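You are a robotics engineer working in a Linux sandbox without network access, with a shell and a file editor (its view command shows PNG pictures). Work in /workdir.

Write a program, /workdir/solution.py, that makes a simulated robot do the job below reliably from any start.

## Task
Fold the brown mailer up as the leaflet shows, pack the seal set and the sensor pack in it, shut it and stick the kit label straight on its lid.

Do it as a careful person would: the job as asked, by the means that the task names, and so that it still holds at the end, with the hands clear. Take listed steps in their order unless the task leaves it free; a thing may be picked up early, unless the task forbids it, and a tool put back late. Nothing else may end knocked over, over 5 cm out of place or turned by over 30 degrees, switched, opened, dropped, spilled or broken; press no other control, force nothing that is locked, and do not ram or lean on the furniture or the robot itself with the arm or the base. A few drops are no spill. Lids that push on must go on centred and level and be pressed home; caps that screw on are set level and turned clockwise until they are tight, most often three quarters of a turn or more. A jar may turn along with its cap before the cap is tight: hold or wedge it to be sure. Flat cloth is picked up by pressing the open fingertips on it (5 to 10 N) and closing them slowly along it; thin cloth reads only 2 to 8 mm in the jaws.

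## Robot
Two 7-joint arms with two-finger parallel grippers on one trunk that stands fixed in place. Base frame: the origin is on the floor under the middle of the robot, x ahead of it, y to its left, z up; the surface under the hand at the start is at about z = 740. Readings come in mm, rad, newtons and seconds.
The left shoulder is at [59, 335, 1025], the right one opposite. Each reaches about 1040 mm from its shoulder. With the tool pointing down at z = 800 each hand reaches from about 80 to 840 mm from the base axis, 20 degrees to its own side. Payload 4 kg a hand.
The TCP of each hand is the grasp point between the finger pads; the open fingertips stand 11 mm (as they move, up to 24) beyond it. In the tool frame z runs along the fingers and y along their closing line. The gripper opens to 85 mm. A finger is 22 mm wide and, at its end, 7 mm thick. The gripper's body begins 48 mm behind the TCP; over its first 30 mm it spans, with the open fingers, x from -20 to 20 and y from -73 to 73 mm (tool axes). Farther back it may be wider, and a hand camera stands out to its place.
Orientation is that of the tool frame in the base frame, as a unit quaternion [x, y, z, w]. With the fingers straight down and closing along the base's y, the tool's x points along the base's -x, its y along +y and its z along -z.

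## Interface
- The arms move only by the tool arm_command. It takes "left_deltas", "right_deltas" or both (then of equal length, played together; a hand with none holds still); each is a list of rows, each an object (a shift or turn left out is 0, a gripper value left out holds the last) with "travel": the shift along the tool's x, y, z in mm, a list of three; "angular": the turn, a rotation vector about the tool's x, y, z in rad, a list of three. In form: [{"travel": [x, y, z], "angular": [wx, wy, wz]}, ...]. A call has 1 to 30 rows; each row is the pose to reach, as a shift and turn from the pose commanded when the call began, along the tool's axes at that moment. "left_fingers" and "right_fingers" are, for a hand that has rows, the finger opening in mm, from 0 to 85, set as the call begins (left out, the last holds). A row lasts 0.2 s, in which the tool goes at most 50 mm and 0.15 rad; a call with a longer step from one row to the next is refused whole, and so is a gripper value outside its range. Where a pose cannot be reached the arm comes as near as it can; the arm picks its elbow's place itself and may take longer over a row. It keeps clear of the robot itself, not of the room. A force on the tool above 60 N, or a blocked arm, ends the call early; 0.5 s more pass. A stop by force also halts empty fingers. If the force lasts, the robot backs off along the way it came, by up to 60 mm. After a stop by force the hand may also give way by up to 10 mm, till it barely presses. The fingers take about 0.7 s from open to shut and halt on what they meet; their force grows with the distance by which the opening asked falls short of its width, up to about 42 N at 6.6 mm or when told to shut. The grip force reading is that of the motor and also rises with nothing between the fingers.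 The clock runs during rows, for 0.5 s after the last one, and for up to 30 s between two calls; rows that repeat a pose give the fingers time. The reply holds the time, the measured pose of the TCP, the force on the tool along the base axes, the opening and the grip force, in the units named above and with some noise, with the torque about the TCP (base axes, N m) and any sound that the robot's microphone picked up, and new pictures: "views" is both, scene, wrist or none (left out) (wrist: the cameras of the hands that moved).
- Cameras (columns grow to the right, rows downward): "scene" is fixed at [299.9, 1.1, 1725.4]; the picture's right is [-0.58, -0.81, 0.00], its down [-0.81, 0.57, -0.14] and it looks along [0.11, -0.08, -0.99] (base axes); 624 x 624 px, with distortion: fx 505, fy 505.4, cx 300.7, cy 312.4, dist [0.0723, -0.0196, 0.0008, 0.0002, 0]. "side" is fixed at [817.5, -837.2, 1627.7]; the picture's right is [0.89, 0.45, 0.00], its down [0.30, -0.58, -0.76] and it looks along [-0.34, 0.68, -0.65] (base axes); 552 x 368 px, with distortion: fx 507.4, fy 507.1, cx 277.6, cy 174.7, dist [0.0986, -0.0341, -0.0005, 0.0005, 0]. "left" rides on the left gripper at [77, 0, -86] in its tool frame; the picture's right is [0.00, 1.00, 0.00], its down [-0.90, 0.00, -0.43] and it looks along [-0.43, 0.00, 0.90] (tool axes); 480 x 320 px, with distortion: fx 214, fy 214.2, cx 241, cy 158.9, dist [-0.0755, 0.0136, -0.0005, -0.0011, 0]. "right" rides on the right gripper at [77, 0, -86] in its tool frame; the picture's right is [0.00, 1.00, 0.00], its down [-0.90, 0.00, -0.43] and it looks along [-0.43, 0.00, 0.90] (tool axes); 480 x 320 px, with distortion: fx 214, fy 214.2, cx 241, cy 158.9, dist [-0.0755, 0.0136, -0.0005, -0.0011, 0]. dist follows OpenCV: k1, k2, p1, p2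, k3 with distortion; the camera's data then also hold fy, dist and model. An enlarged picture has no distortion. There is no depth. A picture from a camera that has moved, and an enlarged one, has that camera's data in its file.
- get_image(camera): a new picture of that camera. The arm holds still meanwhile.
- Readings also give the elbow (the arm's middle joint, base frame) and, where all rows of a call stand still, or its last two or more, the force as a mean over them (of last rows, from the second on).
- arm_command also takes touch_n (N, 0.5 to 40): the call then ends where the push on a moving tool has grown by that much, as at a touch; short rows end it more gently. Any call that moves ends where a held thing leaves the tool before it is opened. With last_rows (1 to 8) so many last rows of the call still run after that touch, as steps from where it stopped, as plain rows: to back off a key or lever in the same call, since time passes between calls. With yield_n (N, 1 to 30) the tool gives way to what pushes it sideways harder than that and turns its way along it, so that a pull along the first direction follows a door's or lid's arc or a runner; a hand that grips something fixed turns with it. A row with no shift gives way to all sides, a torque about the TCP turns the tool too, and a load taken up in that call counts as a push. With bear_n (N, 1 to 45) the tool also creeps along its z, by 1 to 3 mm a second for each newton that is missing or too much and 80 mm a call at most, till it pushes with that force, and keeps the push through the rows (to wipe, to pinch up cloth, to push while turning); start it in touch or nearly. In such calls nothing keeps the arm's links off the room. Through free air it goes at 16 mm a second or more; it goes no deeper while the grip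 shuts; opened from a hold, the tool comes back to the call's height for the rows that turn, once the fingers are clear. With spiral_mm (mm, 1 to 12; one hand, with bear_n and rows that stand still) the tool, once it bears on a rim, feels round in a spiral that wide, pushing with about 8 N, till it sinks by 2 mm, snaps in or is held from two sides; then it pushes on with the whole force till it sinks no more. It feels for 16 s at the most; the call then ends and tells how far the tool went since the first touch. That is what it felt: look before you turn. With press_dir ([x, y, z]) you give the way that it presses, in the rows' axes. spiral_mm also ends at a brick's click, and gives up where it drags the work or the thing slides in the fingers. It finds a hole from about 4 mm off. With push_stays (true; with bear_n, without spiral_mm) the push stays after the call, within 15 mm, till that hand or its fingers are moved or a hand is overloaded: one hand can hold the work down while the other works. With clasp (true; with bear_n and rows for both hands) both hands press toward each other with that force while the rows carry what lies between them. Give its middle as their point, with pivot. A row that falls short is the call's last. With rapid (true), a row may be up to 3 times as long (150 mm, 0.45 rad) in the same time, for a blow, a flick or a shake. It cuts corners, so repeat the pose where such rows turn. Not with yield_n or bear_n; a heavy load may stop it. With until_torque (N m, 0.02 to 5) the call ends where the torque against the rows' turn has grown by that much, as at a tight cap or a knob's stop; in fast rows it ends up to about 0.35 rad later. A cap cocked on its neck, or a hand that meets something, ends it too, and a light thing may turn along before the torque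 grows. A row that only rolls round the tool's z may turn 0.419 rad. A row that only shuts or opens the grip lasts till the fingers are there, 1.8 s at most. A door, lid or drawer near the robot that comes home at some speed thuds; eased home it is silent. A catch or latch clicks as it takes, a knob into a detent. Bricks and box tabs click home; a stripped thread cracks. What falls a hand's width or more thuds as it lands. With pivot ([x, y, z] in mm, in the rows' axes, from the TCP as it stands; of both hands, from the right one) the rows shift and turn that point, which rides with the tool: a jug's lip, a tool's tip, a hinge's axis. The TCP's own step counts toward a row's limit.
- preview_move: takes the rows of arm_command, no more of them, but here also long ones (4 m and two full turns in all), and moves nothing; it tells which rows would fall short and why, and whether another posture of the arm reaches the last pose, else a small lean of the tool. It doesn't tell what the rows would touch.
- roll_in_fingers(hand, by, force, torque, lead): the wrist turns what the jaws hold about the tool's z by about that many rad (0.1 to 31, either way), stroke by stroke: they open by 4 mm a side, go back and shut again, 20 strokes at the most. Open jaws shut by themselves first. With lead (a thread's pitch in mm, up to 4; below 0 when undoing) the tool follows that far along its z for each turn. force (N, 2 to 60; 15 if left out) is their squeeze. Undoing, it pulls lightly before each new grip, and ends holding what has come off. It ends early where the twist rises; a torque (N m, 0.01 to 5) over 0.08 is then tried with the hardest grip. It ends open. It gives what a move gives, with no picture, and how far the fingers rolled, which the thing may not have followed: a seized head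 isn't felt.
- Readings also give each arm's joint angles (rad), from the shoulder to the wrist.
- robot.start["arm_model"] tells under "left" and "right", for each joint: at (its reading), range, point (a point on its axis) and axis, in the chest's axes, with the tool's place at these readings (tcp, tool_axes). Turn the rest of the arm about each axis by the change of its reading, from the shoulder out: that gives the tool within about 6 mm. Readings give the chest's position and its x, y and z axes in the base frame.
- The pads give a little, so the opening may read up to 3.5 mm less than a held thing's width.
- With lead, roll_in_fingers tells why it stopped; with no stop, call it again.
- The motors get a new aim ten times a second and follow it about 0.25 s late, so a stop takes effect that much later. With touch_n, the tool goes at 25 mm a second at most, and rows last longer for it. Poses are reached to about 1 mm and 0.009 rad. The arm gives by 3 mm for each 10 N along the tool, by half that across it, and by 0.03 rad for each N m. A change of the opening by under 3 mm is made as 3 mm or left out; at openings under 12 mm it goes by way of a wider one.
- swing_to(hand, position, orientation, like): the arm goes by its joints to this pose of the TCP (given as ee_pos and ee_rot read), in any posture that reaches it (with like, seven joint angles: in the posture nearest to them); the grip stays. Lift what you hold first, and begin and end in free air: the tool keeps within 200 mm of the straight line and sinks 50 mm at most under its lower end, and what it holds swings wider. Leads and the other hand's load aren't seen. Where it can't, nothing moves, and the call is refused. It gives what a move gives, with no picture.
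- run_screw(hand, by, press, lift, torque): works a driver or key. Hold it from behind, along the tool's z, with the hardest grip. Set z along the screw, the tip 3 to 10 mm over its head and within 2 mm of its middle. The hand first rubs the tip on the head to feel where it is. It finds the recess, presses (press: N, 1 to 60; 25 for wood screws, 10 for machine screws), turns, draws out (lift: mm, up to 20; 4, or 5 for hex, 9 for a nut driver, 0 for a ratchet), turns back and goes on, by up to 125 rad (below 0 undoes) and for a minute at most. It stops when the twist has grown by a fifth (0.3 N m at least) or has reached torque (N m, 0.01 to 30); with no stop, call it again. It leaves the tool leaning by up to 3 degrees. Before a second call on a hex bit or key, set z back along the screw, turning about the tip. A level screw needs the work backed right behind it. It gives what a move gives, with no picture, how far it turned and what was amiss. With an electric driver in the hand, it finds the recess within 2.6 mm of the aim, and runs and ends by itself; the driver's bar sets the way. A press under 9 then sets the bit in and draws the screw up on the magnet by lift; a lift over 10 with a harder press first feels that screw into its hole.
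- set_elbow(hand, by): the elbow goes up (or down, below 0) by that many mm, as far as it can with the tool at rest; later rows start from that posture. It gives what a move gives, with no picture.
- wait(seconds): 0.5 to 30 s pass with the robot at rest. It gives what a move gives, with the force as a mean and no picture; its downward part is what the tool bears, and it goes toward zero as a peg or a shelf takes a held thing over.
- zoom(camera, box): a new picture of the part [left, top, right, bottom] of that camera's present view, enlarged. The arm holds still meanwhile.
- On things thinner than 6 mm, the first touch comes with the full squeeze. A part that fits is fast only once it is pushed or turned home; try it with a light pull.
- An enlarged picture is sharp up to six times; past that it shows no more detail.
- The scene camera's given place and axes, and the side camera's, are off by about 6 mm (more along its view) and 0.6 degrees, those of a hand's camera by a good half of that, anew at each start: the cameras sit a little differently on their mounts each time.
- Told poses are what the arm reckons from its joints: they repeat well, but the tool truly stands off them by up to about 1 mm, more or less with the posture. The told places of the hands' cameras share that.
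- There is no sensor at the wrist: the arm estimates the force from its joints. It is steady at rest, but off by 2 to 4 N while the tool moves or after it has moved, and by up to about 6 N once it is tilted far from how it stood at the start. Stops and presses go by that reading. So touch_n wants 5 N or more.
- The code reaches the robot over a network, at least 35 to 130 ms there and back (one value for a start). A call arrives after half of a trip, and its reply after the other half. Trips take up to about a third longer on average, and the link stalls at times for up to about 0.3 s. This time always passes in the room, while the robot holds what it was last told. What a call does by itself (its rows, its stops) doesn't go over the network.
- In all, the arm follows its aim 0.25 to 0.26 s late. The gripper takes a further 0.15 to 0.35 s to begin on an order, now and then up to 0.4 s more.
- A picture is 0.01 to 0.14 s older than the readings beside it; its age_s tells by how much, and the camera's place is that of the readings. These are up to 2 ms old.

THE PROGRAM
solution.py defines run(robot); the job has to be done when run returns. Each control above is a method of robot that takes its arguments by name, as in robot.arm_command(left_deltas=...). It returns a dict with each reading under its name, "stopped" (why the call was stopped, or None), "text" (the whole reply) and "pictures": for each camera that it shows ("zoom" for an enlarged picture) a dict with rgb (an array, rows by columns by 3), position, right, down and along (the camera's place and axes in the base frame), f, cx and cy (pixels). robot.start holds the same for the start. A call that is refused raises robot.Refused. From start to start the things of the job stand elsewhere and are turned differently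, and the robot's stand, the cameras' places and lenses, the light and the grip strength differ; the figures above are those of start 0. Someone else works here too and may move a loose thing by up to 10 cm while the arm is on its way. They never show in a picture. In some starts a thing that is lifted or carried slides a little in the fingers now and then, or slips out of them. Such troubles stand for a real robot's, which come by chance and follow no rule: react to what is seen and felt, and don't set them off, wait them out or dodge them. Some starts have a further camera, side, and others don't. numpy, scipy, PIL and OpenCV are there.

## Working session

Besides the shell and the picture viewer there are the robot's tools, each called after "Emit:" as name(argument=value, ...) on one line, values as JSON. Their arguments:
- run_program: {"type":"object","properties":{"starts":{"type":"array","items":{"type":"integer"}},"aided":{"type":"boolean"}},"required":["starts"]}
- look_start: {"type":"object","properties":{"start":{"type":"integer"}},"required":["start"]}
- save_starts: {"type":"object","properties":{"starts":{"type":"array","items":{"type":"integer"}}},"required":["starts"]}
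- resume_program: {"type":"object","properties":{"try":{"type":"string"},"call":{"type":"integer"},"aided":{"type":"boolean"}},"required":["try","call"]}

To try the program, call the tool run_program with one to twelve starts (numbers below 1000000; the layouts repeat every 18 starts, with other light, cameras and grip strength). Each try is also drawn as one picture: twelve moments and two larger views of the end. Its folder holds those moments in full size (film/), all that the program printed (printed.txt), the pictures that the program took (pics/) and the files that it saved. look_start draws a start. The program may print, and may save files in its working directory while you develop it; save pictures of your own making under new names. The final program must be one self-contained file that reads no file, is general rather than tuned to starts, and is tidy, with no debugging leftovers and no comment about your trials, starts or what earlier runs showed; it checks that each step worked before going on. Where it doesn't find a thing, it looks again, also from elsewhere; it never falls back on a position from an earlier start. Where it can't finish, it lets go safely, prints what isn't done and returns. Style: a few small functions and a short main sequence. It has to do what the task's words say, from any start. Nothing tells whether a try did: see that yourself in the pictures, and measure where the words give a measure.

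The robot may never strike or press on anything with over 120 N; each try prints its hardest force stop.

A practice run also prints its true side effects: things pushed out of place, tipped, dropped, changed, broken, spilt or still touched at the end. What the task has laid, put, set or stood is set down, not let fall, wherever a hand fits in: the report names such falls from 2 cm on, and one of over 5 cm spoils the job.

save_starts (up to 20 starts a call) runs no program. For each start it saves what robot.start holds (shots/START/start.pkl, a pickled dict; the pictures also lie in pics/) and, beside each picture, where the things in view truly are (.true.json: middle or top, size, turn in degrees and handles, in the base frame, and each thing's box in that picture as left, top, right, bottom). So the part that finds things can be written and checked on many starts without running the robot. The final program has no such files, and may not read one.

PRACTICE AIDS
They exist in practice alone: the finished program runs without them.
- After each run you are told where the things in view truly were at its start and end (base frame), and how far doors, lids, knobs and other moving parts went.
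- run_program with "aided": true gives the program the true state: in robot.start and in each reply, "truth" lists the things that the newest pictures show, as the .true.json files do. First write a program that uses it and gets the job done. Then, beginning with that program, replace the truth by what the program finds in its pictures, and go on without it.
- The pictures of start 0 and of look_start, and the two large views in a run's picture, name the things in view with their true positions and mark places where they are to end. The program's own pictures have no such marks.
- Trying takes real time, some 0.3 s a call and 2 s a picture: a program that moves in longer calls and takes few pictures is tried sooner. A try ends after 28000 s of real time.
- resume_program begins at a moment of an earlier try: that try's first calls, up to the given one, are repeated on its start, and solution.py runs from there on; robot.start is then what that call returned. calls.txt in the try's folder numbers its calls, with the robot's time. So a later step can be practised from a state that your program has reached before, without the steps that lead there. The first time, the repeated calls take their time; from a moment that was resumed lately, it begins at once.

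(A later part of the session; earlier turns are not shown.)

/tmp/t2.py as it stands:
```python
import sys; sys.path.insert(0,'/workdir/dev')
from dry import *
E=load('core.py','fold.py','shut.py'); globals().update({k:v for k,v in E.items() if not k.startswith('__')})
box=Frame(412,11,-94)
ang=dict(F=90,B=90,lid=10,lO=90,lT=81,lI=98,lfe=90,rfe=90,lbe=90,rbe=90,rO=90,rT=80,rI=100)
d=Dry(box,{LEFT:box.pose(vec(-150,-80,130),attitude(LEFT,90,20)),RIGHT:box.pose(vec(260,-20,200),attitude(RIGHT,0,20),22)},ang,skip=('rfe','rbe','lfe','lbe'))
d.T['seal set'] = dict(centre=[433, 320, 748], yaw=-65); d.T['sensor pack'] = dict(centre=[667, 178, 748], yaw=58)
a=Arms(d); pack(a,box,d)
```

```bash
cd /workdir/dev; cat core.py fold.py
```

```text
import re

import numpy as np
import cv2
from scipy.spatial.transform import Rotation

TABLE = 740.0
CARD = 2.8
LEFT, RIGHT = -1, 1
NAME = {LEFT: "left", RIGHT: "right"}
UP = np.array([0.0, 0.0, 1.0])


class Failed(Exception):
    """A step could not be done."""


def vec(*parts):
    return np.array(parts, float)


def unit(v):
    return np.asarray(v, float) / np.linalg.norm(v)


def turn(axis, degrees):
    return Rotation.from_rotvec(unit(axis) * np.radians(degrees)).as_matrix()


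def sin(degrees):
    return np.sin(np.radians(degrees))


def cos(degrees):
    return np.cos(np.radians(degrees))


def steps(first, last, step):
    return np.linspace(first, last, int(np.ceil(abs(last - first) / step)) + 1)


def finger_reach(opening):
    """How far the fingertips stand beyond the TCP."""
    return np.sqrt(57.5 ** 2 - (opening / 2 - 5.5) ** 2) - 33


def attitude(side, heading=0, out=0, back=0):
    """Tool axes in the box frame for a hand that points down. heading turns the camera from
    the lid's side outward; out and back lean the wrist outward and toward the lid."""
    down = np.array([[0, 1, 0], [1, 0, 0], [0, 0, -1.0]])
    return turn((1, 0, 0), -back) @ turn((0, 1, 0), side * out) @ turn(UP, -side * heading) @ down


class Frame:
    """A frame on the table: x, y and the direction of its first axis in degrees."""

    def __init__(self, x, y, yaw):
        self.x, self.y, self.yaw = x, y, yaw
        self.origin = vec(x, y, TABLE)
        self.axes = turn(UP, yaw)

    def world(self, points):
        return self.origin + np.asarray(points, float) @ self.axes.T

    def local(self, points):
        return (np.asarray(points, float) - self.origin) @ self.axes

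    def shifted(self, by):
        return Frame(*self.world(by)[:2], self.yaw)

    def pose(self, point, tool, opening=0, finger=None):
        """The TCP pose that puts the middle of the fingertips at a point or, with a direction
        given as finger, the inner tip edge of the finger on that side."""
        offset = vec(0, 0, finger_reach(opening))
        if finger is not None:
            offset[1] = np.sign(tool[:, 1] @ finger) * opening / 2
        return self.world(point - tool @ offset), self.axes @ tool


class Arms:
    """Moves both hands through absolute poses."""

    def __init__(self, robot):
        self.robot = robot
        self.reply = robot.start
        self.aim = {side: self.pose(side) for side in NAME}

    def read(self, side, what):
        return np.array(self.reply[f"{NAME[side]}_{what}"], float)

    def pose(self, side):
        return self.read(side, "ee_pos"), Rotation.from_quat(self.read(side, "ee_rot")).as_matrix()

    def tip(self, side, finger=None):
        position, axes = self.pose(side)
        opening = max(float(self.read(side, "grip_width")), 0)
        across = 0 if finger is None else np.sign(axes[:, 1] @ finger) * opening / 2
        return position + axes @ vec(0, across, finger_reach(opening))

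    def rows(self, side, poses, step):
        rows, (p0, r0) = [], self.aim[side]
        for p, r in poses if isinstance(poses, list) else [poses]:
            swing = Rotation.from_matrix(r0.T @ r).as_rotvec()
            count = int(np.ceil(max(np.linalg.norm(p - p0) / step, np.linalg.norm(swing) / 0.13, 1e-6)))
            for share in np.arange(1, count + 1) / count:
                rows.append((p0 + share * (p - p0), r0 @ Rotation.from_rotvec(share * swing).as_matrix()))
            p0, r0 = p, r
        return rows

    def move(self, paths, step=35, fingers=None, **options):
        """Plays {side: pose or list of poses}; fingers is {side: opening}. False if it ended early."""
        fingers = fingers or {}
        rows = {side: self.rows(side, poses, step) for side, poses in paths.items()}
        for side in fingers:
            rows.setdefault(side, [self.aim[side]] * 4)
        count = max(map(len, rows.values()))
        rows = {side: r + r[-1:] * (count - len(r)) for side, r in rows.items()}
        for first in range(0, count, 30):
            call = dict(options)
            for side, path in rows.items():
                p0, r0 = self.aim[side]
                call[NAME[side] + "_deltas"] = [
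                    {"travel": (r0.T @ (p - p0)).tolist(),
                     "angular": Rotation.from_matrix(r0.T @ r).as_rotvec().tolist()}
                    for p, r in path[first:first + 30]]
                if side in fingers and first == 0:
                    call[NAME[side] + "_fingers"] = float(fingers[side])
            self.reply = self.robot.arm_command(**call)
            short = self.reply["stopped"] or "out of reach" in self.reply["text"]
            for side, path in rows.items():
                self.aim[side] = self.pose(side) if short or "bear_n" in options else path[first:first + 30][-1]
            let_go = re.search(r"in row (\d+).*held thing left", self.reply["text"])
            if let_go:
                done = min(first + int(let_go[1]), count - 1)
                return self.move({side: path[done:] for side, path in rows.items()}, step, **options)
            if short:
                return False
        return True

    def settle(self, *sides):
        """In free air: takes the measured poses as the commanded ones."""
        for side in sides:
            self.aim[side] = self.pose(side)

    def swing(self, side, pose, like):
        self.reply = self.robot.swing_to(hand=NAME[side], position=pose[0].tolist(), like=list(like),
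                                         orientation=Rotation.from_matrix(pose[1]).as_quat().tolist())
        self.settle(side)

    def bear(self, side, force):
        """Presses straight down and stays so."""
        down = self.aim[side][1].T @ -UP
        self.move({side: [self.aim[side]] * 8}, bear_n=force, push_stays=True, press_dir=down.tolist())

    def shifted(self, side, by):
        return self.aim[side][0] + by, self.aim[side][1]
U, V = vec(1, 0, 0), vec(0, 1, 0)
FRONT, BACK = vec(0, -51.5, 0), vec(0, 51.5, 0)
READY = [0, 0.4, 0, 1.7, 0, 1.1, 0]
AHEAD = Frame(0, 0, -90)

def get_ready(arms):
    """Both hands beside the work, high up, with the wrists in the middle of their range."""
    ready = {side: AHEAD.pose(vec(side * 300, 450, 290), attitude(side)) for side in NAME}
    arms.move({side: (ready[side][0], arms.aim[side][1]) for side in NAME}, fingers={LEFT: 0, RIGHT: 0})
    for side in NAME:
        arms.swing(side, ready[side], READY)

def arc(hinge, outward, radius, angle):
    return hinge + radius * (outward * cos(angle) + UP * sin(angle))

def lowest(tool, opening=0):
    """How far the lowest corner of the fingertips is under their middle."""
    return 11 * abs(tool[2, 0]) + (opening / 2 + 7) * abs(tool[2, 1])

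def hold_down(arms, box, side, point, tool, opening=0, force=30):
    point = point + lowest(tool, opening) * UP
    arms.move({side: box.pose(point + 30 * UP, tool, opening)}, fingers={side: opening})
    arms.move({side: box.pose(point + (CARD + 0.5) * UP, tool, opening)}, step=10)
    arms.bear(side, force)
    return box.world(point)

def rise(arms, *sides, by=60):
    arms.move({side: arms.shifted(side, by * UP) for side in sides})
    arms.settle(*sides)


def drag(arms, box, goal, g):
    pivot = vec(0, 60, 0)
    a, b, by = box.world(pivot), goal.world(pivot), goal.yaw - box.yaw
    def both(share, z):
        frame = Frame(*(a + share * (b - a))[:2], -90 + by * (share - 0.5))
        return {s: frame.pose(vec(s * 72, 0, z + lowest(attitude(s, 0, 18))), attitude(s, 0, 18)) for s in NAME}
    arms.move(both(0, 140)); arms.move(both(0, 12)); arms.move(both(0, -5), step=4); g.state(arms, box, 'drag')
    for k0, k1 in ((0, 0.5), (0.5, 1)):
        path = [both(k, -5) for k in steps(k0, k1, 0.05)]
        arms.move({s: [p[s] for p in path] for s in NAME}, step=15); g.state(arms, box, 'drag'); g.snap(goal, save=False)
    arms.move(both(1, 10), step=4); arms.move(both(1, 120))

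def edge_lift(arms, box, side, heading, lean, opening, edge, outward, length, bite, angle, g):
    """Bites a panel's flat edge with one fingertip and swings it up about its crease."""
    tool = turn(np.cross(UP, outward), lean) @ attitude(side, heading)
    at = lambda point: box.pose(point, tool, opening, outward)
    edge = edge + (7 * sin(lean) - 1) * UP
    arms.move({side: [at(edge + 10 * outward + 70 * UP), at(edge + 10 * outward + 5 * UP)]}, fingers={side: opening})
    arms.move({side: [at(edge + 9 * outward), at(edge - bite * outward)]}, step=3); g.state(arms, box, 'edge')
    felt = (box.local(arms.tip(side, box.axes @ outward)) - edge) @ outward; print('felt', felt)
    hinge = edge + (felt - length) * outward
    arms.move({side: [at(arc(hinge, outward, length - 0.75 * bite, a)) for a in steps(0, angle, 4)]}); g.state(arms, box, 'lift')
    g.snap(box, 'lift', save=False)
    arms.move({side: [at(arc(hinge, outward, length + 22, angle - 8)), at(arc(hinge, outward, length + 22, angle - 8) + 25 * UP)]})
    g.snap(box, 'free', save=False)

def fold_front(arms, box, g):
    hold = attitude(LEFT, 0, 25, 10)
    arms.move({RIGHT: box.pose(vec(70, -100, 110), attitude(RIGHT, 90)), LEFT: box.pose(vec(-20, 24, 100), hold)})
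    held = hold_down(arms, box, LEFT, vec(5, 24, 0), hold); g.state(arms, box, 'hold')
    now = lambda: box.shifted((arms.tip(LEFT) - held) @ box.axes)
    edge_lift(arms, now(), RIGHT, 90, 14, 30, vec(25, -107.6, 0), -V, 56, 15, 56, g)
    tool = attitude(RIGHT, 90, 10, -25); h = FRONT + vec(50, 0, 1.4); frame = now()
    P = lambda p: frame.pose(p, tool, 0, -V)
    arms.move({RIGHT: [P(vec(50, -128, 45)), P(vec(50, -122, 7))]}, fingers={RIGHT: 0})
    path = [arc(h, -V, np.interp(a, (20, 90), (48, 44)), a) for a in steps(20, 170, 7)]
    arms.move({RIGHT: [P(vec(50, -108, 7))] + [P(p) for p in path]}, step=8); g.state(arms, box, '170'); g.snap(frame, save=False)
    arms.move({RIGHT: [P(arc(h, -V, 44, a)) for a in steps(160, 50, 12)] + [P(vec(50, -95, 100))]})
    frame = now()
    rise(arms, LEFT, by=110); g.snap(frame, 'free')
    return frame

def fold_back(arms, box, g):
    hold = attitude(LEFT, 90, 20, 0)
    arms.move({LEFT: box.pose(vec(-165, 0, 100), hold, 75), RIGHT: box.pose(vec(40, 100, 110), attitude(RIGHT, 90))}, fingers={LEFT: 75, RIGHT: 60})
    held = hold_down(arms, box, LEFT, vec(-165, 0, 0), hold, 75); g.state(arms, box, 'hold')
    now = lambda: box.shifted((arms.tip(LEFT) - held) @ box.axes)
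    for k in range(3):
        edge_lift(arms, now(), RIGHT, 90, 6, 60, vec(-20, 258, 0), V, 206.5, 7, 90, g)
        if g.angle('B') > 20: break
        arms.move({RIGHT: box.pose(vec(-20, 240, 120), attitude(RIGHT, 90))})
    g.snap(now(), 'free')
    return now()

def overfold_back(arms, box, g):
    hinge = BACK + vec(-20, 0, 1.4)
    def at(angle, radius):
        tool = attitude(RIGHT, 90, 0, np.interp(angle, (35, 95), (0, 25)))
        return box.pose(arc(hinge, V, radius, angle) + np.interp(angle, (100, 150), (10, 0)) * V, tool)
    way = [at(a, np.interp(a, (95, 105, 115, 130), (186, 150, 100, 58))) for a in steps(15, 174, 3)]
    arms.move({RIGHT: [at(60, 240), at(35, 235), at(15, 222)]}, fingers={RIGHT: 0})
    for a, b in ((0, 46), (46, 51), (51, 99)):
        arms.move({RIGHT: way[a:b]}, step=15); g.state(arms, box, f'back {15+3*b}'); g.snap(box, 'back', save=b > 60)
    arms.move({RIGHT: way[:14:-2] + [at(65, 240)]}); g.snap(box, 'free')

def fold_ear(arms, box, side, end, g):
    def at(u, inside, z=14):
        out, back = (50, np.interp(inside, (-50, 0), (8, 0))) if end > 0 else (np.interp(u, (62, 112), (50, 35)), np.interp(inside, (-20, 30), (15, 0)))
        return vec(side * u, end * (51.5 - inside), z), out, back
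    def pose(point, out, back):
        return box.pose(point, attitude(side, 0, out, back))
    go = lambda *p: pose(*at(*p))
    press = lambda inside, lean: pose(at(60, inside)[0], 50, -end * lean)
    arms.move({side: [go(180, -46, 120), go(145, -46, 46), go(112, -46)]}, fingers={side: 0})
    arms.move({side: [go(112, 0), go(108, 26), go(85, 32), go(62, 32), press(22, 10), press(13, 15)]}, step=10); g.state(arms, box, 'ear'); g.snap(box, 'ear', save=False)
    arms.move({side: [press(24, 8), go(62, 34), go(62, 52 + 6 * end, 20), go(135, 52 + 6 * end, 80), go(180, 52, 120)]}); g.snap(box, 'free', save=False)

def nudge_wall(arms, box, side, end, angle, g):
    """Pushes the front or back wall up to an angle from outside."""
    tool = attitude(side, 0, 40, 10)
    def at(u, gap, z=42):
        return box.pose(vec(side * u, end * (65 + z / np.tan(np.radians(angle)) + gap), z), tool)
    arms.move({side: [at(170, 35, 110), at(130, 35, 60), at(68, 35)]}, fingers={side: 0})
    arms.move({side: at(68, 0)}, step=8); g.snap(box, 'nudge', save=False)
    arms.move({side: [at(68, 30), at(130, 35, 60), at(170, 35, 110)]}); g.snap(box, 'nudge', save=False)

def hold_front(arms, box, side, g):
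    hold = attitude(side, 90, 20)
    at = lambda u, z: box.pose(vec(side * u, -51.5, z), hold)
    arms.move({side: [box.pose(vec(side * 150, -80, 130), hold), at(65, 100), at(48, 70)]}, fingers={side: 50})
    arms.move({side: at(34, 30)}, step=15)
    arms.move({side: [at(34, 30)] * 6}, fingers={side: 0.5}); g.state(arms, box, 'grip'); print(arms.read(side, 'grip_force'))
    arms.move({side: [at(34, 26)] * 2}); g.state(arms, box, 'grip'); g.snap(box, 'grip', save=False)

def free_front(arms, box, side):
    hold = attitude(side, 90, 20)
    arms.move({side: [arms.shifted(side, 3 * UP)] * 3}, fingers={side: 30})
    arms.move({side: [box.pose(vec(side * 50, -55, 75), hold), box.pose(vec(side * 150, -80, 130), hold)]})

def roll_side(arms, box, side, g):
    out = side * U; frame = box
    arms.move({side: box.pose(vec(side * 200, -26, 110), attitude(side, 0, 14))})
    edge_lift(arms, box, side, 0, 14, 30, vec(side * 206.5, -25, 0), out, 60, 8, 40, g)
    hinge = vec(side * 88, -18, 1.4)
    def at(s, z, lean, opening, finger, back=0):
        return frame.pose(hinge + s * out + z * UP, attitude(side, 0, lean, back), opening, finger * out)
    top = lambda a, w: at(52 + 61.5 * cos(a), max(61.5 * sin(a) - 19, 1.5), 14, w, 1)
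    arms.move({side: [at(128, 40, 14, 46, 1), at(126, 2, 14, 46, 1)]}, fingers={side: 46})
    arms.move({side: [top(a, 46) for a in steps(15, 75, 5)]}, step=6); g.snap(frame, 'top75', save=False)
    arms.move({side: [top(75, 24)] * 3 + [at(58 + 44 * cos(a), 44 * sin(a), 14, 24, 1) for a in steps(80, 105, 5)]}, fingers={side: 24}, step=6); g.snap(frame, 'top105', save=False)
    arms.move({side: [at(68 * cos(a), 68 * sin(a), 14, 24, 1, np.interp(a, (50, 100), (0, -18))) for a in steps(45, 120, 5)]}, step=6); g.state(arms, frame, 'L'); g.snap(frame, 'L')
    arms.move({side: [at(-10, 88, 14, 24, 1, -18), at(30, 100, 14, 24, 1, -18), at(45, 125, 14, 24, 1, -12)]}); g.snap(frame, 'free', save=False)
    push = lambda s, z, lean=15, w=55, back=-17: at(s, z, lean, w, -1, back)
    arms.move({side: [push(85, 125, back=-5), push(85, 85, back=-5)]}, fingers={side: 55})
    arms.move({side: [push(45, 85, back=-12), push(0, 88), push(-25, 80)]}, step=10); g.snap(frame, 'up', save=False)
    arms.move({side: [push(-44, 64)]}, step=8); g.snap(frame, 'over', save=False)
    arms.move({side: [push(-50, 52), push(-50, 38, 0)]}, step=8); g.state(arms, frame, 'down'); g.snap(frame, 'down', save=False)
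    for w, z in ((36, 30), (22, 30), (12, 30), (8, 30)):
        arms.move({side: [push(min(1.5, w / 2 - 3.5) - w, z, 0, w, -17)] * 4}, fingers={side: w})
    g.state(arms, frame, f'w{w}'); g.snap(frame, f'w{w}', save=False)
    arms.move({side: push(-7.5, 21, 0, 8, -17)}, step=3); g.state(arms, frame, 'drag'); g.snap(frame, 'drag', save=False)
    arms.move({side: [arms.aim[side]] * 3}, fingers={side: 26})
    rise(arms, side, by=56); g.snap(frame, 'free', save=False)
    press = lambda z: frame.pose(vec(side * 81, -14, z), attitude(side, 0, 6, -18))
    arms.move({side: [press(80)] * 4}, fingers={side: 0})
    for z in (57, 50, 44):
        arms.move({side: [press(z + 4), press(z), press(z)]}, step=8); g.state(arms, frame, f'press{z}'); g.snap(frame, save=False)
    arms.move({side: [press(70), frame.pose(vec(side * 130, -40, 110), attitude(side, 0, 6, -18))]}); g.snap(frame, 'free', save=False)

def pack_one(arms, box, item, width, place, g):
    yaw = (item['yaw'] + 90) % 180 - 90
    at = Frame(*item['centre'][:2], yaw - 90); tool = attitude(LEFT, 0, 0, -28)
    arms.move({LEFT: [box.pose(vec(-220, 10, 170), tool), at.pose(vec(0, 0, 150), tool, width), at.pose(vec(0, 0, 40), tool, width)]}, fingers={LEFT: width + 25})
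    arms.move({LEFT: at.pose(vec(0, 0, 9), tool, width)}, step=12)
    arms.move({LEFT: [arms.aim[LEFT]] * 5}, fingers={LEFT: width - 5})
    g.state(arms, at, 'grip'); print(arms.read(LEFT, 'grip_force'))
    tilt = turn(V, -16 * np.sign(place))
    put = lambda z, v=2: box.pose(vec(place, v, CARD + width / 2 * sin(16)) + tilt @ vec(0, 0, 9 + z), tilt @ tool, width)
    arms.move({LEFT: [at.pose(vec(0, 0, 150), tool, width), box.pose(vec(-220, 10, 170), tool, width), box.pose(vec(-60, -30, 110), tool, width), put(75, -12), put(55, -4), put(30, -2)]}); g.state(arms, box, 'over')
    arms.move({LEFT: put(0)}, step=12); g.state(arms, box, 'down')
    arms.move({LEFT: [arms.aim[LEFT]] * 3}, fingers={LEFT: width + 7})
    arms.move({LEFT: [put(25, -3), put(70, -20), box.pose(vec(0, -30, 110), tool), box.pose(vec(-220, 10, 170), tool)]})

def pack(arms, box, g):
    pack_one(arms, box, g.T['seal set'], 50, -31, g)
    pack_one(arms, box, g.T['sensor pack'], 40, 34, g)
    T = g.snap(box, 'packed', save=False)
    for t in T:
        if t['name'] in ('seal set', 'sensor pack'): print(t['name'], box.local(t['centre']), t['yaw'] - box.yaw)
```

```bash
cd /workdir/dev; cat shut.py; for f in m1 m2 m3 m6 m7 m13 m14; do echo "#### $f"; cat $f.py; done; cat spy.py t1.py t2.py off.py
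```

```text
HINGE = vec(0, 51.5, 58.5)

def slope(angle):
    """Toward the front wall and up by an angle."""
    return arc(0, -V, 1, angle)

def corner(tool, toward):
    """From the middle of the shut fingertips to their corner that leads in a direction."""
    return tool @ (np.sign(toward @ tool) * (11, 7, 0))

def astride(box, side, u, s, n, opening, lid=85):
    """Jaws on either side of the raised lid; the front finger's tip is n ahead of it."""
    point = HINGE + side * u * U + s * slope(lid) + n * slope(lid - 90)
    return box.pose(point, attitude(side, 90, 58, lid - 90), opening, -V)

def pinch_wing(arms, box, side, g):
    at = lambda d, s, n: astride(box, side, 77 + d, s, n, 50)
    arms.move({side: [at(85, 100, 25), at(85, 90, -30), at(18, 58, -30)]}, fingers={side: 50})
    arms.move({side: [at(18, 58, 10), at(14, 58, 22), at(0, 58, 28), at(-22, 58, 25)]}, step=10); pass
    arms.move({side: [astride(box, side, 52, 57, 2, 3)] * 6}, fingers={side: 0.5}); pass

def free_wing(arms, box, side, g):
    arms.move({side: [astride(box, side, 55, 60, 58, 70)] * 5}, fingers={side: 70})
    arms.move({side: [astride(box, side, 110, 95, 58, 70), astride(box, side, 160, 130, 58, 70)]}); g.snap(box, 'free', save=False)

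def fold_lid(arms, box, g):
    arms.move({s: [box.pose(vec(s * 220, 0, 200), attitude(s, 45, 30)), astride(box, s, 160, 130, 30, 60)] for s in NAME}, fingers={LEFT: 60, RIGHT: 50})
    arms.move({LEFT: astride(box, LEFT, 42, 80, 30, 60)}, step=20)
    arms.move({LEFT: [astride(box, LEFT, 42, 80, 1.5, 3)] * 6}, fingers={LEFT: 0.5}); g.state(arms, box, 'hold'); g.snap(box, 'hold', save=False)
    box = Frame(435, 0, -90)
    arms.move({LEFT: astride(box, LEFT, 42, 80, 1.5, 3)}, step=8); g.snap(box, 'slid', save=False)
    pinch_wing(arms, box, RIGHT, g); g.set(rW=180)
    arms.move({LEFT: [arms.aim[LEFT]] * 3}, fingers={LEFT: 50})
    pinch_wing(arms, box, LEFT, g); g.set(lW=180)
    free_wing(arms, box, RIGHT, g); g.set(rW=90); print('#', g.calls)
    crease = HINGE + 99.7 * slope(85) + 25 * U
    tool = attitude(RIGHT, 0, 45)
    at = lambda a, r=34: box.pose(crease + r * slope(85 - a) - corner(tool, slope(-5 - a)), tool)
    arms.move({RIGHT: [box.pose(vec(130, 60, 230), tool), box.pose(vec(100, 80, 215), tool), at(-25)]}, fingers={RIGHT: 0})
    arms.move({RIGHT: [at(a) for a in steps(-25, 120, 10)]}, step=12); g.state(arms, box, 'tuck')
    g.set(tuck=60)
    arms.move({RIGHT: [at(100), at(70, 40), at(45, 50), box.pose(vec(80, 60, 230), tool)]}); g.snap(box, 'free', save=False)
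    free_wing(arms, box, LEFT, g); g.set(lW=90); g.snap(box, 'free', cam='side', size=150, at=(0, 20, 100)); print('#', g.calls)
    return box

def shut_lid(arms, box, g):
    def clamp(lid, behind=0, above=0):
        lean = 12.3 + 0.93 * lid
        return box.pose(vec(-6, 49.5 + 3.8 * sin(lean) + behind, 51 + above), attitude(RIGHT, 90, 20, lean), 60, V)
    def tuck(lid, bend, radius, gap=0, lean=-17):
        """The rear edge of the left fingertips on the tuck's outer face."""
        tool, normal = attitude(LEFT, 0, 22, lean), slope(lid - bend + 90)
        point = HINGE + 99.7 * slope(lid) + radius * slope(lid - bend) + (1.4 + gap) * normal
        return box.pose(point - corner(tool, V - UP), tool)
    arms.move({LEFT: [box.pose(vec(-160, 20, 230), attitude(LEFT, 30, 25)), tuck(80, 55, 13, 50, 0)], RIGHT: [box.pose(vec(190, 110, 170), attitude(RIGHT, 90, 25, 25))]}, fingers={LEFT: 0, RIGHT: 60})
    arms.move({LEFT: [tuck(a, 55, 13, np.interp(a, (55, 80), (0, 10)), 0) for a in steps(80, 34, 4)]}, step=10); g.set(lid=52); g.state(arms, box, 'lower'); g.snap(box, 'lower', save=False)
    arms.move({RIGHT: [clamp(36, 50, 50), clamp(36, 25, 10)]})
    arms.move({RIGHT: clamp(37)}, step=8); g.state(arms, box, 'clamp'); g.snap(box, 'clamp', save=False)
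    arms.move({LEFT: [tuck(40, 50, 13, 10, 0), tuck(40, 50, 36, 10)]}); g.snap(box, 'off', save=False); g.set(tuck=113)
    arms.move({LEFT: [tuck(41, a, np.interp(a, (60, 120), (36, 33))) for a in steps(50, 123, 8)]}, step=8); g.state(arms, box, 'bent'); g.snap(box, 'bent', cam='side', size=120, at=(0, 0, 70)); print('#', g.calls)
    for lid, bend, radius in ((30, 123, 33), (22, 114, 29)):
        g.set(lid=90 - lid, tuck=bend)
        arms.move({RIGHT: [clamp(lid - 3)] * 2, LEFT: tuck(lid, bend, radius)}, step=5); g.state(arms, box, f'in {lid}'); g.snap(box, 'in', cam='side', size=120, at=(0, 0, 70), save=lid == 22)
    arms.move({LEFT: [tuck(22, 114, 25, 20)]}, step=5); g.snap(box, 'wall', save=False); g.set(lid=90, tuck=90)
    for lid in (10, 3, -3):
        arms.move({RIGHT: [clamp(lid)] * 2}, step=5); g.state(arms, box, f'shut {lid}'); g.snap(box, 'shut', cam='side', size=120, at=(0, 0, 70), save=lid < 0)
    arms.move({LEFT: [box.pose(vec(-160, -50, 160), attitude(LEFT, 0, 22))], RIGHT: [clamp(5, 8), clamp(5, 20, 100)]}); g.snap(box, 'free', cam='side', size=120, at=(0, 0, 70))

def press_lid(arms, box, g):
    tool = attitude(LEFT, 0, 15)
    at = lambda z: box.pose(vec(0, -34, z + lowest(tool)), tool)
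    arms.move({LEFT: [box.pose(vec(-60, -34, 130), tool), at(80)]})
    for z in (62, 59, 56, 53, 50):
        arms.move({LEFT: [at(z)] * 2}, step=8); g.state(arms, box, f'press {z}'); g.snap(box, 'press', save=False)
        if arms.read(LEFT, 'force')[2] > 8: break
    arms.move({LEFT: [at(90), box.pose(vec(-160, 0, 160), tool)]}); g.snap(box, 'free', cam='side', size=120, at=(0, 0, 70))

def take_label(arms, label, g):
    tool = attitude(RIGHT, 0, 82)
    at = lambda u, v=0, z=0: label.pose(vec(u, v - 23, 75 + z), tool)
    arms.move({RIGHT: [label.pose(vec(90, -60, 220), attitude(RIGHT, 0, 40)), at(80, -10, 50), at(60)]}, fingers={RIGHT: 30})
    arms.move({RIGHT: at(14)}, step=12); g.state(arms, label, 'at label')
    arms.move({RIGHT: [at(14)] * 6}, fingers={RIGHT: 0}); g.state(arms, label, 'pinch'); g.snap(label, 'pinch', size=80, at=(0, 0, 75), quiet=True)
    arms.move({RIGHT: at(14, -8, 8)}, step=4); g.state(arms, label, 'pull'); g.snap(label, 'pull', cam='side', size=80, at=(0, 0, 75), quiet=True)
    arms.move({RIGHT: at(14, -50, 40)}, step=8); g.state(arms, label, 'pull'); T = g.snap(label, 'off', cam='side', size=80, at=(0, -50, 115), quiet=True)
    g.snap(label, 'off', size=80, at=(0, -50, 115), quiet=True)
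    print([t for t in T if t['name'] == 'kit label'])

def stick_label(arms, box, g):
    def show(name, save=False, cam='scene'):
        g.state(arms, box, name)
        for t in g.snap(box, name, cam=cam, size=70, at=(18, 0, 60), quiet=True, save=save):
            if t['name'] == 'kit label': print('   ', box.local(t['centre']), t['yaw'] - box.yaw, t['size'], t['tilt'], t['foot_top_z'])
    hold, press = attitude(RIGHT, 0, 65), attitude(LEFT, 90, 0, -1.5)
    at = lambda u, z: box.pose(vec(u, -23, 57 + z), hold)
    on = lambda u, v, z, opening=0: box.pose(vec(u, v, 57.5 + v / 40 + z), press, opening)
    arms.move({RIGHT: [box.pose(vec(150, -23, 150), hold), at(30, 45)], LEFT: [on(-90, 0, 80)]}, fingers={LEFT: 44})
    arms.move({RIGHT: [at(30, 19), at(31, 13)], LEFT: on(-4, 0, 25, 44)}, step=8); show('laid')
    arms.move({LEFT: [on(-4, 0, 3, 44), on(-4, 0, -7, 44)]}, step=5); show('held')
    arms.move({RIGHT: [at(31, 17)] * 5}, fingers={RIGHT: 13}); show('open')
    for u in (42, 65):
        arms.move({RIGHT: at(u, 17)}, step=4); show(f'out {u}')
    arms.move({RIGHT: box.pose(vec(220, -23, 170), hold), LEFT: [on(-4, 0, 10, 44)] * 2}); show('free')
    arms.move({LEFT: [on(0, 0, 15)] * 3}, fingers={LEFT: 0})
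    for u in (2, 18, 34):
        arms.move({LEFT: [on(u, v, z) for v in (0, 14, 28, -14, -28) for z in (8, 8, -5, -5, -5, 8, 8)]}); show('pat')
    arms.move({LEFT: [on(0, 0, 60), on(-220, 0, 120)]}); show('done', True); g.snap(box, save=False)
#### m1
def run(robot):
    g = Spy(robot); arms = Arms(g); box = g.true_frame()
    get_ready(arms)
    goal = Frame(390, 20, -90); drag(arms, box, goal, g); box = g.true_frame(goal); print(box.x, box.y, box.yaw, '#', g.calls)
    box = fold_front(arms, box, g); print('#', g.calls)
    box = fold_back(arms, g.true_frame(box), g)
#### m2
def run(robot):
    g = Spy(robot); arms = Arms(g); box = g.true_frame(Frame(410, 14, -94))
    overfold_back(arms, box.shifted(-3 * V), g); box = g.true_frame(box); print('#', g.calls)
    arms.move({RIGHT: [box.pose(vec(190, 110, 220), attitude(RIGHT, 45, 25))]})
    fold_ear(arms, box, RIGHT, 1, g); box = g.true_frame(box)
    fold_ear(arms, box, RIGHT, -1, g); g.snap(box, 'end')
    hold = attitude(RIGHT, 90, 12)
    arms.move({RIGHT: box.pose(vec(172, -5, 110), hold, 75)}, fingers={RIGHT: 75})
    hold_down(arms, box, RIGHT, vec(172, 0, 0), hold, 75); rise(arms, LEFT, by=100); box = g.true_frame(box); print('#', g.calls)
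    fold_ear(arms, box, LEFT, -1, g); box = g.true_frame(box)
    fold_ear(arms, box, LEFT, 1, g); g.snap(box, 'end'); print('#', g.calls)
    t = attitude(LEFT, 0, 20, 20)
    arms.move({LEFT: [box.pose(vec(-170, 130, 120), t), box.pose(vec(-60, 130, 45), t), box.pose(vec(-60, 100, 45), t)]})
    arms.move({LEFT: box.pose(vec(-60, 63, 45), t)}, step=8); g.snap(box, 'push', save=False)
    arms.move({LEFT: box.pose(vec(-60, 100, 45), t)}, step=8); g.snap(box, 'free')
#### m3
def run(robot):
    g = Spy(robot); arms = Arms(g); box = g.true_frame(Frame(410, 14, -94))
    nudge_wall(arms, box, LEFT, 1, 82, g); nudge_wall(arms, box, LEFT, -1, 90, g)
    rise(arms, RIGHT, by=100); print('#', g.calls)
    roll_side(arms, box, LEFT, g)
#### m6

def main(arms, box, g):
    arms.move({RIGHT: box.pose(vec(200, -20, 160), attitude(RIGHT, 45, 20))})
    hold_front(arms, box, LEFT, g)
    roll_side(arms, box, RIGHT, g)
    arms.move({RIGHT: box.pose(vec(260, -20, 200), attitude(RIGHT, 0, 20))})
    free_front(arms, box, LEFT); print('#', g.calls)
    g.snap(box, 'rolled')
    g.T['seal set'] = dict(centre=[433, 320, 748], yaw=-65); g.T['sensor pack'] = dict(centre=[667, 178, 748], yaw=58)
    pack(arms, box, g)

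def run(robot):
    g = Spy(robot); arms = Arms(g); main(arms, g.true_frame(Frame(410, 14, -94)), g)
#### m7

def main(arms, box, g):
    side = RIGHT
    at = lambda v, z, back, w: box.pose(vec(side * min(84.6, 89.5 - w / 2 + 3.5), v, z), attitude(side, 0, 0, back), w)
    arms.move({side: [at(-5, 32, -25, 20), at(22, 30, -38, 20)]}, step=10); g.state(arms, box, 'lean'); g.snap(box, save=False)
    arms.move({side: [at(22, 30, -38, 9)] * 5}, fingers={side: 8.5}); g.state(arms, box, 'w9'); g.snap(box, save=False)
    for z in (22, 18, 14, 10, 6, 2, -2):
        arms.move({side: [at(22, z, -38, 9)] * 2}); g.state(arms, box, f'z{z}'); g.snap(box, save=False)
        if 'click' in arms.reply['text'] or arms.read(side, 'force')[2] > 46: break
    g.snap(box, 'pressed', cam='side', at=(80, 0, 40), size=110)
    arms.move({side: [at(22, 22, -38, 9)] * 4}, fingers={side: 26})
    arms.move({side: [at(10, 75, -30, 9), box.pose(vec(150, -20, 130), attitude(side, 0, 6, -15))]}); g.snap(box, 'free')

def run(robot):
    g = Spy(robot); arms = Arms(g); box = Frame(411, 13, -94.7); g.snap(box, save=False); main(arms, box, g)
#### m13

def run(robot):
    g = Spy(robot); arms = Arms(g); box = Frame(412.5, 11.5, -94.7)
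    arms.move({RIGHT: box.pose(vec(260, -20, 200), attitude(RIGHT, 0, 20))})
    free_front(arms, box, LEFT)
    g.T['seal set'] = dict(centre=[433, 320, 748], yaw=-65); g.T['sensor pack'] = dict(centre=[667, 178, 748], yaw=58)
    pack(arms, box, g); box = g.true_frame(box); print('#', g.calls, box.x, box.y, box.yaw)
    box = fold_lid(arms, box, g); box = g.true_frame(box)
    shut_lid(arms, box, g); box = g.true_frame(box); print('#', g.calls, box.x, box.y, box.yaw)
    press_lid(arms, box, g); print('#', g.calls)
    take_label(arms, Frame(580, -322, -102), g)
#### m14

def run(robot):
    g = Spy(robot); arms = Arms(g); box = Frame(418.3, -9, -91)
    stick_label(arms, box, g)


# ======== dev only
import time, pickle
from PIL import Image
np.set_printoptions(precision=1, suppress=True, linewidth=200)
SHORT = {'front wall':'F','back wall':'B','lid':'lid','tuck flap':'tuck','left front ear':'lfe','right front ear':'rfe','left back ear':'lbe','right back ear':'rbe',
 'left outer wall':'lO','left wall top':'lT','left inner wall':'lI','right outer wall':'rO','right wall top':'rT','right inner wall':'rI','left lid wing':'lW','right lid wing':'rW'}
class Spy:
    def __init__(s, robot):
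        s.r = robot; s.start = robot.start; s.Refused = robot.Refused; s.T = {}; s.new = {}; s.calls = 0; s.n = 0; s.last = robot.start; s.note(robot.start)
    def note(s, r):
        if r.get('truth') and r.get('pictures'):
            s.new = {t['name']: t for t in r['truth']}; s.T.update(s.new)
    def __getattr__(s, name):
        def call(**a):
            r = getattr(s.r, name)(**a); s.calls += 1; s.note(r)
            if 'left_ee_pos' in r: s.last = r
            if name in ('arm_command', 'swing_to'):
                extra = [l for l in r['text'].split('\n') if not l.startswith(('t:', 'left_', 'right_', 'chest', 'truth')) and 'joints allow' not in l]
                t = ' | '.join(l for l in extra if not l.startswith('stops so far')).replace("the force on the tool changed by as much as was asked; the commanded pose now lies on the row's line, as far along as the tool got", 'touch').replace('; the commanded pose is now the measured one', '').replace('the held thing left the tool', 'left')
                if t: print(f'   !#{s.calls} {where()}', t[:200])
            return r
        return call
    def folds(s):
        return ' '.join(f"{v}={s.new['brown mailer ' + k]['now']:.0f}" for k, v in SHORT.items() if 'brown mailer ' + k in s.new and abs(s.new['brown mailer ' + k]['now']) > 2.5)
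    def true_frame(s):
        T = s.new
        if 'brown mailer' not in T: return None
        m = T['brown mailer']; A, B = [(0, 0)], [m['centre'][:2]]
        for n, p in (('front wall', (0,-51.5)), ('back wall', (0,51.5)), ('left outer wall', (-88,0)), ('right outer wall', (88,0))):
            if 'brown mailer ' + n in T: A.append(p); B.append(T['brown mailer ' + n]['pivot'][:2])
        A = np.array(A, float) @ [1, 1j]; B = np.array(B, float) @ [1, 1j]
        z = ((B - B.mean()) * np.conj(A - A.mean())).sum() + 6000 * np.exp(1j * np.radians(m['yaw'])); z /= abs(z)
        o = B.mean() - z * A.mean()
        return Frame(o.real, o.imag, np.degrees(np.angle(z)))
def where():
    import sys
    f = sys._getframe(1)
    while f and f.f_code.co_name in ('call', 'move', 'grip', 'bear', 'rise', 'follow', 'where', 'look', 'find', '<lambda>', 'wrapped', '<dictcomp>'): f = f.f_back
    return f'{f.f_code.co_name}:{f.f_lineno}'
def fs(f): return 'None' if f is None else f'({f.x:.0f},{f.y:.0f},{f.yaw:.0f})'
def instrument(robot):
    global G
    G = Spy(robot); look0, find0, plan0, insist0 = Mailer.look, Eyes.find, plan_places, insist
    def look(self, *doubtful, **k):
        f = look0(self, *doubtful, **k); t = G.true_frame()
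        err = vec(*t.local(f.origin)[:2], wrap(f.yaw - t.yaw)) if t else ''
        print(f" #{G.calls} t{G.last['t']:.0f} {where()} {fs(f)} err{err}", *[f'{c}~{self.folds[c]:.0f}' for c in doubtful], '|', G.folds())
        pickle.dump((self.eyes.errors, (f.x, f.y, f.yaw), self.folds), open(f'st{G.calls}.pkl', 'wb'))
        return f
    def find(self, thing, *a, **k):
        f = find0(self, thing, *a, **k); t = G.T.get(thing.name)
        err = vec(f.x - t['centre'][0], f.y - t['centre'][1], wrap(f.yaw - t['yaw'] - 90 * (thing is not LABEL), 180)) if t and f else ''
        print(f" #{G.calls} {where()} {thing.name[:4]} {fs(f)} err{err}"); return f
    def plan(table):
        p = plan0(table); print('places', *[k + fs(v) for k, v in p.items()]); cv2.imwrite('taken.png', np.uint8(table.taken * 255)); return p
    Mailer.look, Eyes.find = look, find; globals()['plan_places'] = plan
    return G

LOG = open('log.txt', 'w', buffering=1); say = print
def print(*a, **k): say(*a, **k, file=LOG)
def resume(robot, path):
    robot = instrument(robot); arms, eyes = Arms(robot), Eyes(robot)
    robot.start = dict(robot.start, pictures=dict(scene=robot.r.get_image(camera='scene')['pictures']['scene'])); G.calls += 1
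    eyes.errors, f, folds = path
    mailer = Mailer(eyes, Frame(*f)); mailer.folds = folds
    return arms, eyes, mailer
def hands(arms, box, name=''):
    print(f"  {name} #{G.calls}", *[f"{'LR'[h>0]}{box.local(arms.tip(h))} F{box.axes.T @ arms.read(h,'force')} w{float(arms.read(h,'grip_width')):.0f}" for h in NAME])
def run(robot):
    robot = instrument(robot); arms, eyes = Arms(robot), Eyes(robot)
    get_ready(arms)
    mailer, places = make_room(arms, eyes)
    print({k: np.r_[v[:3], np.degrees(v[3:])] for k, v in eyes.errors.items()})
    for name in ("turn", "front"):
        if name in places: drag(arms, mailer, places[name])
def run(robot):
    arms, eyes, mailer = resume(robot, STATE)
    sign = 1
    for name, depth, step, spread, opts, lean in (('slow', -5, 4, 72, {}, 20), ('light', -1, 12, 72, {}, 20), ('light slow', -1, 6, 72, {}, 20), ('bear', 2, 8, 72, dict(bear_n=8), 20), ('wide', -2, 6, 88, {}, 20), ('wide', -2, 6, 88, {}, 20), ('upright', -2, 6, 88, {}, 8), ('upright', -2, 12, 88, {}, 8)):
        box = mailer.look(); pivot = 45 * V; by, shift = 30 * sign, vec(40, 100, 0) * sign; sign = -sign
        def at(share, z):
            frame = Frame(*(box.world(pivot) + share * shift)[:2], -90 + by * (share - 0.5))
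            return {side: frame.pose(vec(side * spread, 0, z + lowest(attitude(side, 0, lean))), attitude(side, 0, lean)) for side in NAME}
        follow = lambda *m, **o: arms.move({side: [at(*x)[side] for x in m] for side in NAME}, **o)
        follow((0, 40), (0, 10)); follow((0, depth), step=4); hands(arms, box, name)
        follow((0.5, depth), (1, depth), step=step, **opts); hands(arms, box, name)
        arms.move({side: (arms.aim[side][0] + 40 * UP, arms.aim[side][1]) for side in NAME})
        new = mailer.look(); print('  ==', name, (new.world(pivot) - box.world(pivot))[:2] / shift[:2] * 100, (new.yaw - box.yaw) / by)
"""Offline helpers: exec this."""
import pickle,json,glob,time,sys,os
exec(''.join(open(f).read() for f in sorted(glob.glob('/workdir/dev/p/*.py'))))
np.set_printoptions(precision=1,suppress=True,linewidth=200)
def mk(p,centre,radius,cell): return View(p,np.array(p['position']),np.array([p['right'],p['down'],p['along']]).T,centre,radius,cell)
def load(path):
    p=json.load(open(path+'.json')); p['rgb']=cv2.imread(path+'.png')[...,::-1].copy(); return p
def flat_rgb(p,v):
    n=len(v.seen['table']); t=np.arange(n)*v.cell; G=np.dstack([*np.meshgrid(v.corner[0]+t,v.corner[1]+t),np.full((n,n),v.level)])
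    r=((G-v.eye)@v.axes); x,y=r[...,0]/r[...,2],r[...,1]/r[...,2]; k=p.get('dist',[0]*5); r2=x*x+y*y; b=1+r2*(k[0]+r2*k[1])
    return cv2.remap(p['rgb'][...,::-1].copy(),(p['cx']+p['f']*x*b).astype('f4'),(p['cy']+p.get('fy',p['f'])*y*b).astype('f4'),1)
def upright(im): return im[::-1,::-1].swapaxes(0,1).copy()
def draw(p,v,f,B,pts=(),k=1):
    im=cv2.resize(flat_rgb(p,v),None,fx=k,fy=k,interpolation=cv2.INTER_CUBIC); px=lambda q:((q-v.corner)/v.cell+.5)*k-.5
    for o in v.outlines(f,B): cv2.polylines(im,[np.int32(px(o)*16)],True,(255,255,0),1,cv2.LINE_AA,4)
    for q in pts: cv2.circle(im,tuple(np.int32(px(q)*16)),12,(0,0,255),-1,cv2.LINE_AA,4)
    return upright(im)
def shot(i):
    S=pickle.load(open(f'/workdir/shots/{i}/start.pkl','rb')); T={t['name']:t for f in glob.glob(f'/workdir/shots/{i}/pics/*.true.json') for t in json.load(open(f))['things']}
    return S,T
def sheet(ims,cols,path='/workdir/tmp/a.png'):
    ims=list(ims)+[ims[0]*0]*(-len(ims)%cols); cv2.imwrite(path,np.vstack([np.hstack(ims[k:k+cols]) for k in range(0,len(ims),cols)]))
```

View /workdir/start0/pics/000_scene.png

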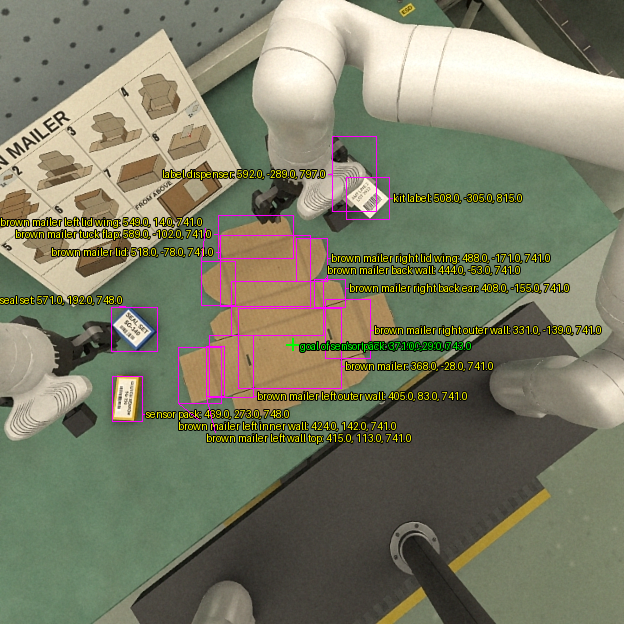

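```bash
cd /workdir; ls runs/039_start3 | head -30; cat runs/039_start3/log.txt 2>/dev/null | head -60; ls runs; cat dev/sheet.py; df -h . | tail -1
```

```text
calls.txt
film
film.png
pics
printed.txt
solution.py
st20.pkl
st43.pkl
st45.pkl
st49.pkl
st51.pkl
st54.pkl
st56.pkl
st60.pkl
st62.pkl
st65.pkl
st67.pkl
st71.pkl
st73.pkl
st77.pkl
st79.pkl
st83.pkl
taken.png
002_start7
003_start8
004_start15
005_start15
006_start15
007_start8
008_start8
009_start15
010_start15
011_start15
012_start15
013_start15
014_start15
015_start15
016_start15
017_start15
018_start15
019_start15
020_start15
021_start15
022_start15
023_start15
024_start15
025_start15
026_start15
027_start15
028_start15
029_start15
030_start15
031_start15
032_start15
033_start15
034_start15
035_start15
036_start15
037_start15
039_start17
039_start3
039_start6
040_start3
import sys,glob,os
from PIL import Image
d=sorted(glob.glob('/workdir/runs/*'),key=lambda p:int(os.path.basename(p).split('_')[0]))[-1]
a=sys.argv[1:]
if a and a[0][0]=='r': d=glob.glob('/workdir/runs/'+a.pop(0)[1:]+'*')[0]
fs=sorted(glob.glob(d+'/s*.jpg'))
if a: fs=[fs[int(i)] for i in a]
n=len(fs); cols=min(n,4 if n>6 else 3); rows=-(-n//cols); S=min(624,1600//cols)
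W=Image.new('RGB',(cols*S,rows*S))
for j,f in enumerate(fs):
    im=Image.open(f); k=S/max(im.size); im=im.resize((int(im.size[0]*k),int(im.size[1]*k)),Image.LANCZOS); W.paste(im,((j%cols)*S,(j//cols)*S))
W.save('/workdir/tmp/sheet.png'); print(d,n)
/dev/vda        252G  2.0G   80G   3% /
```

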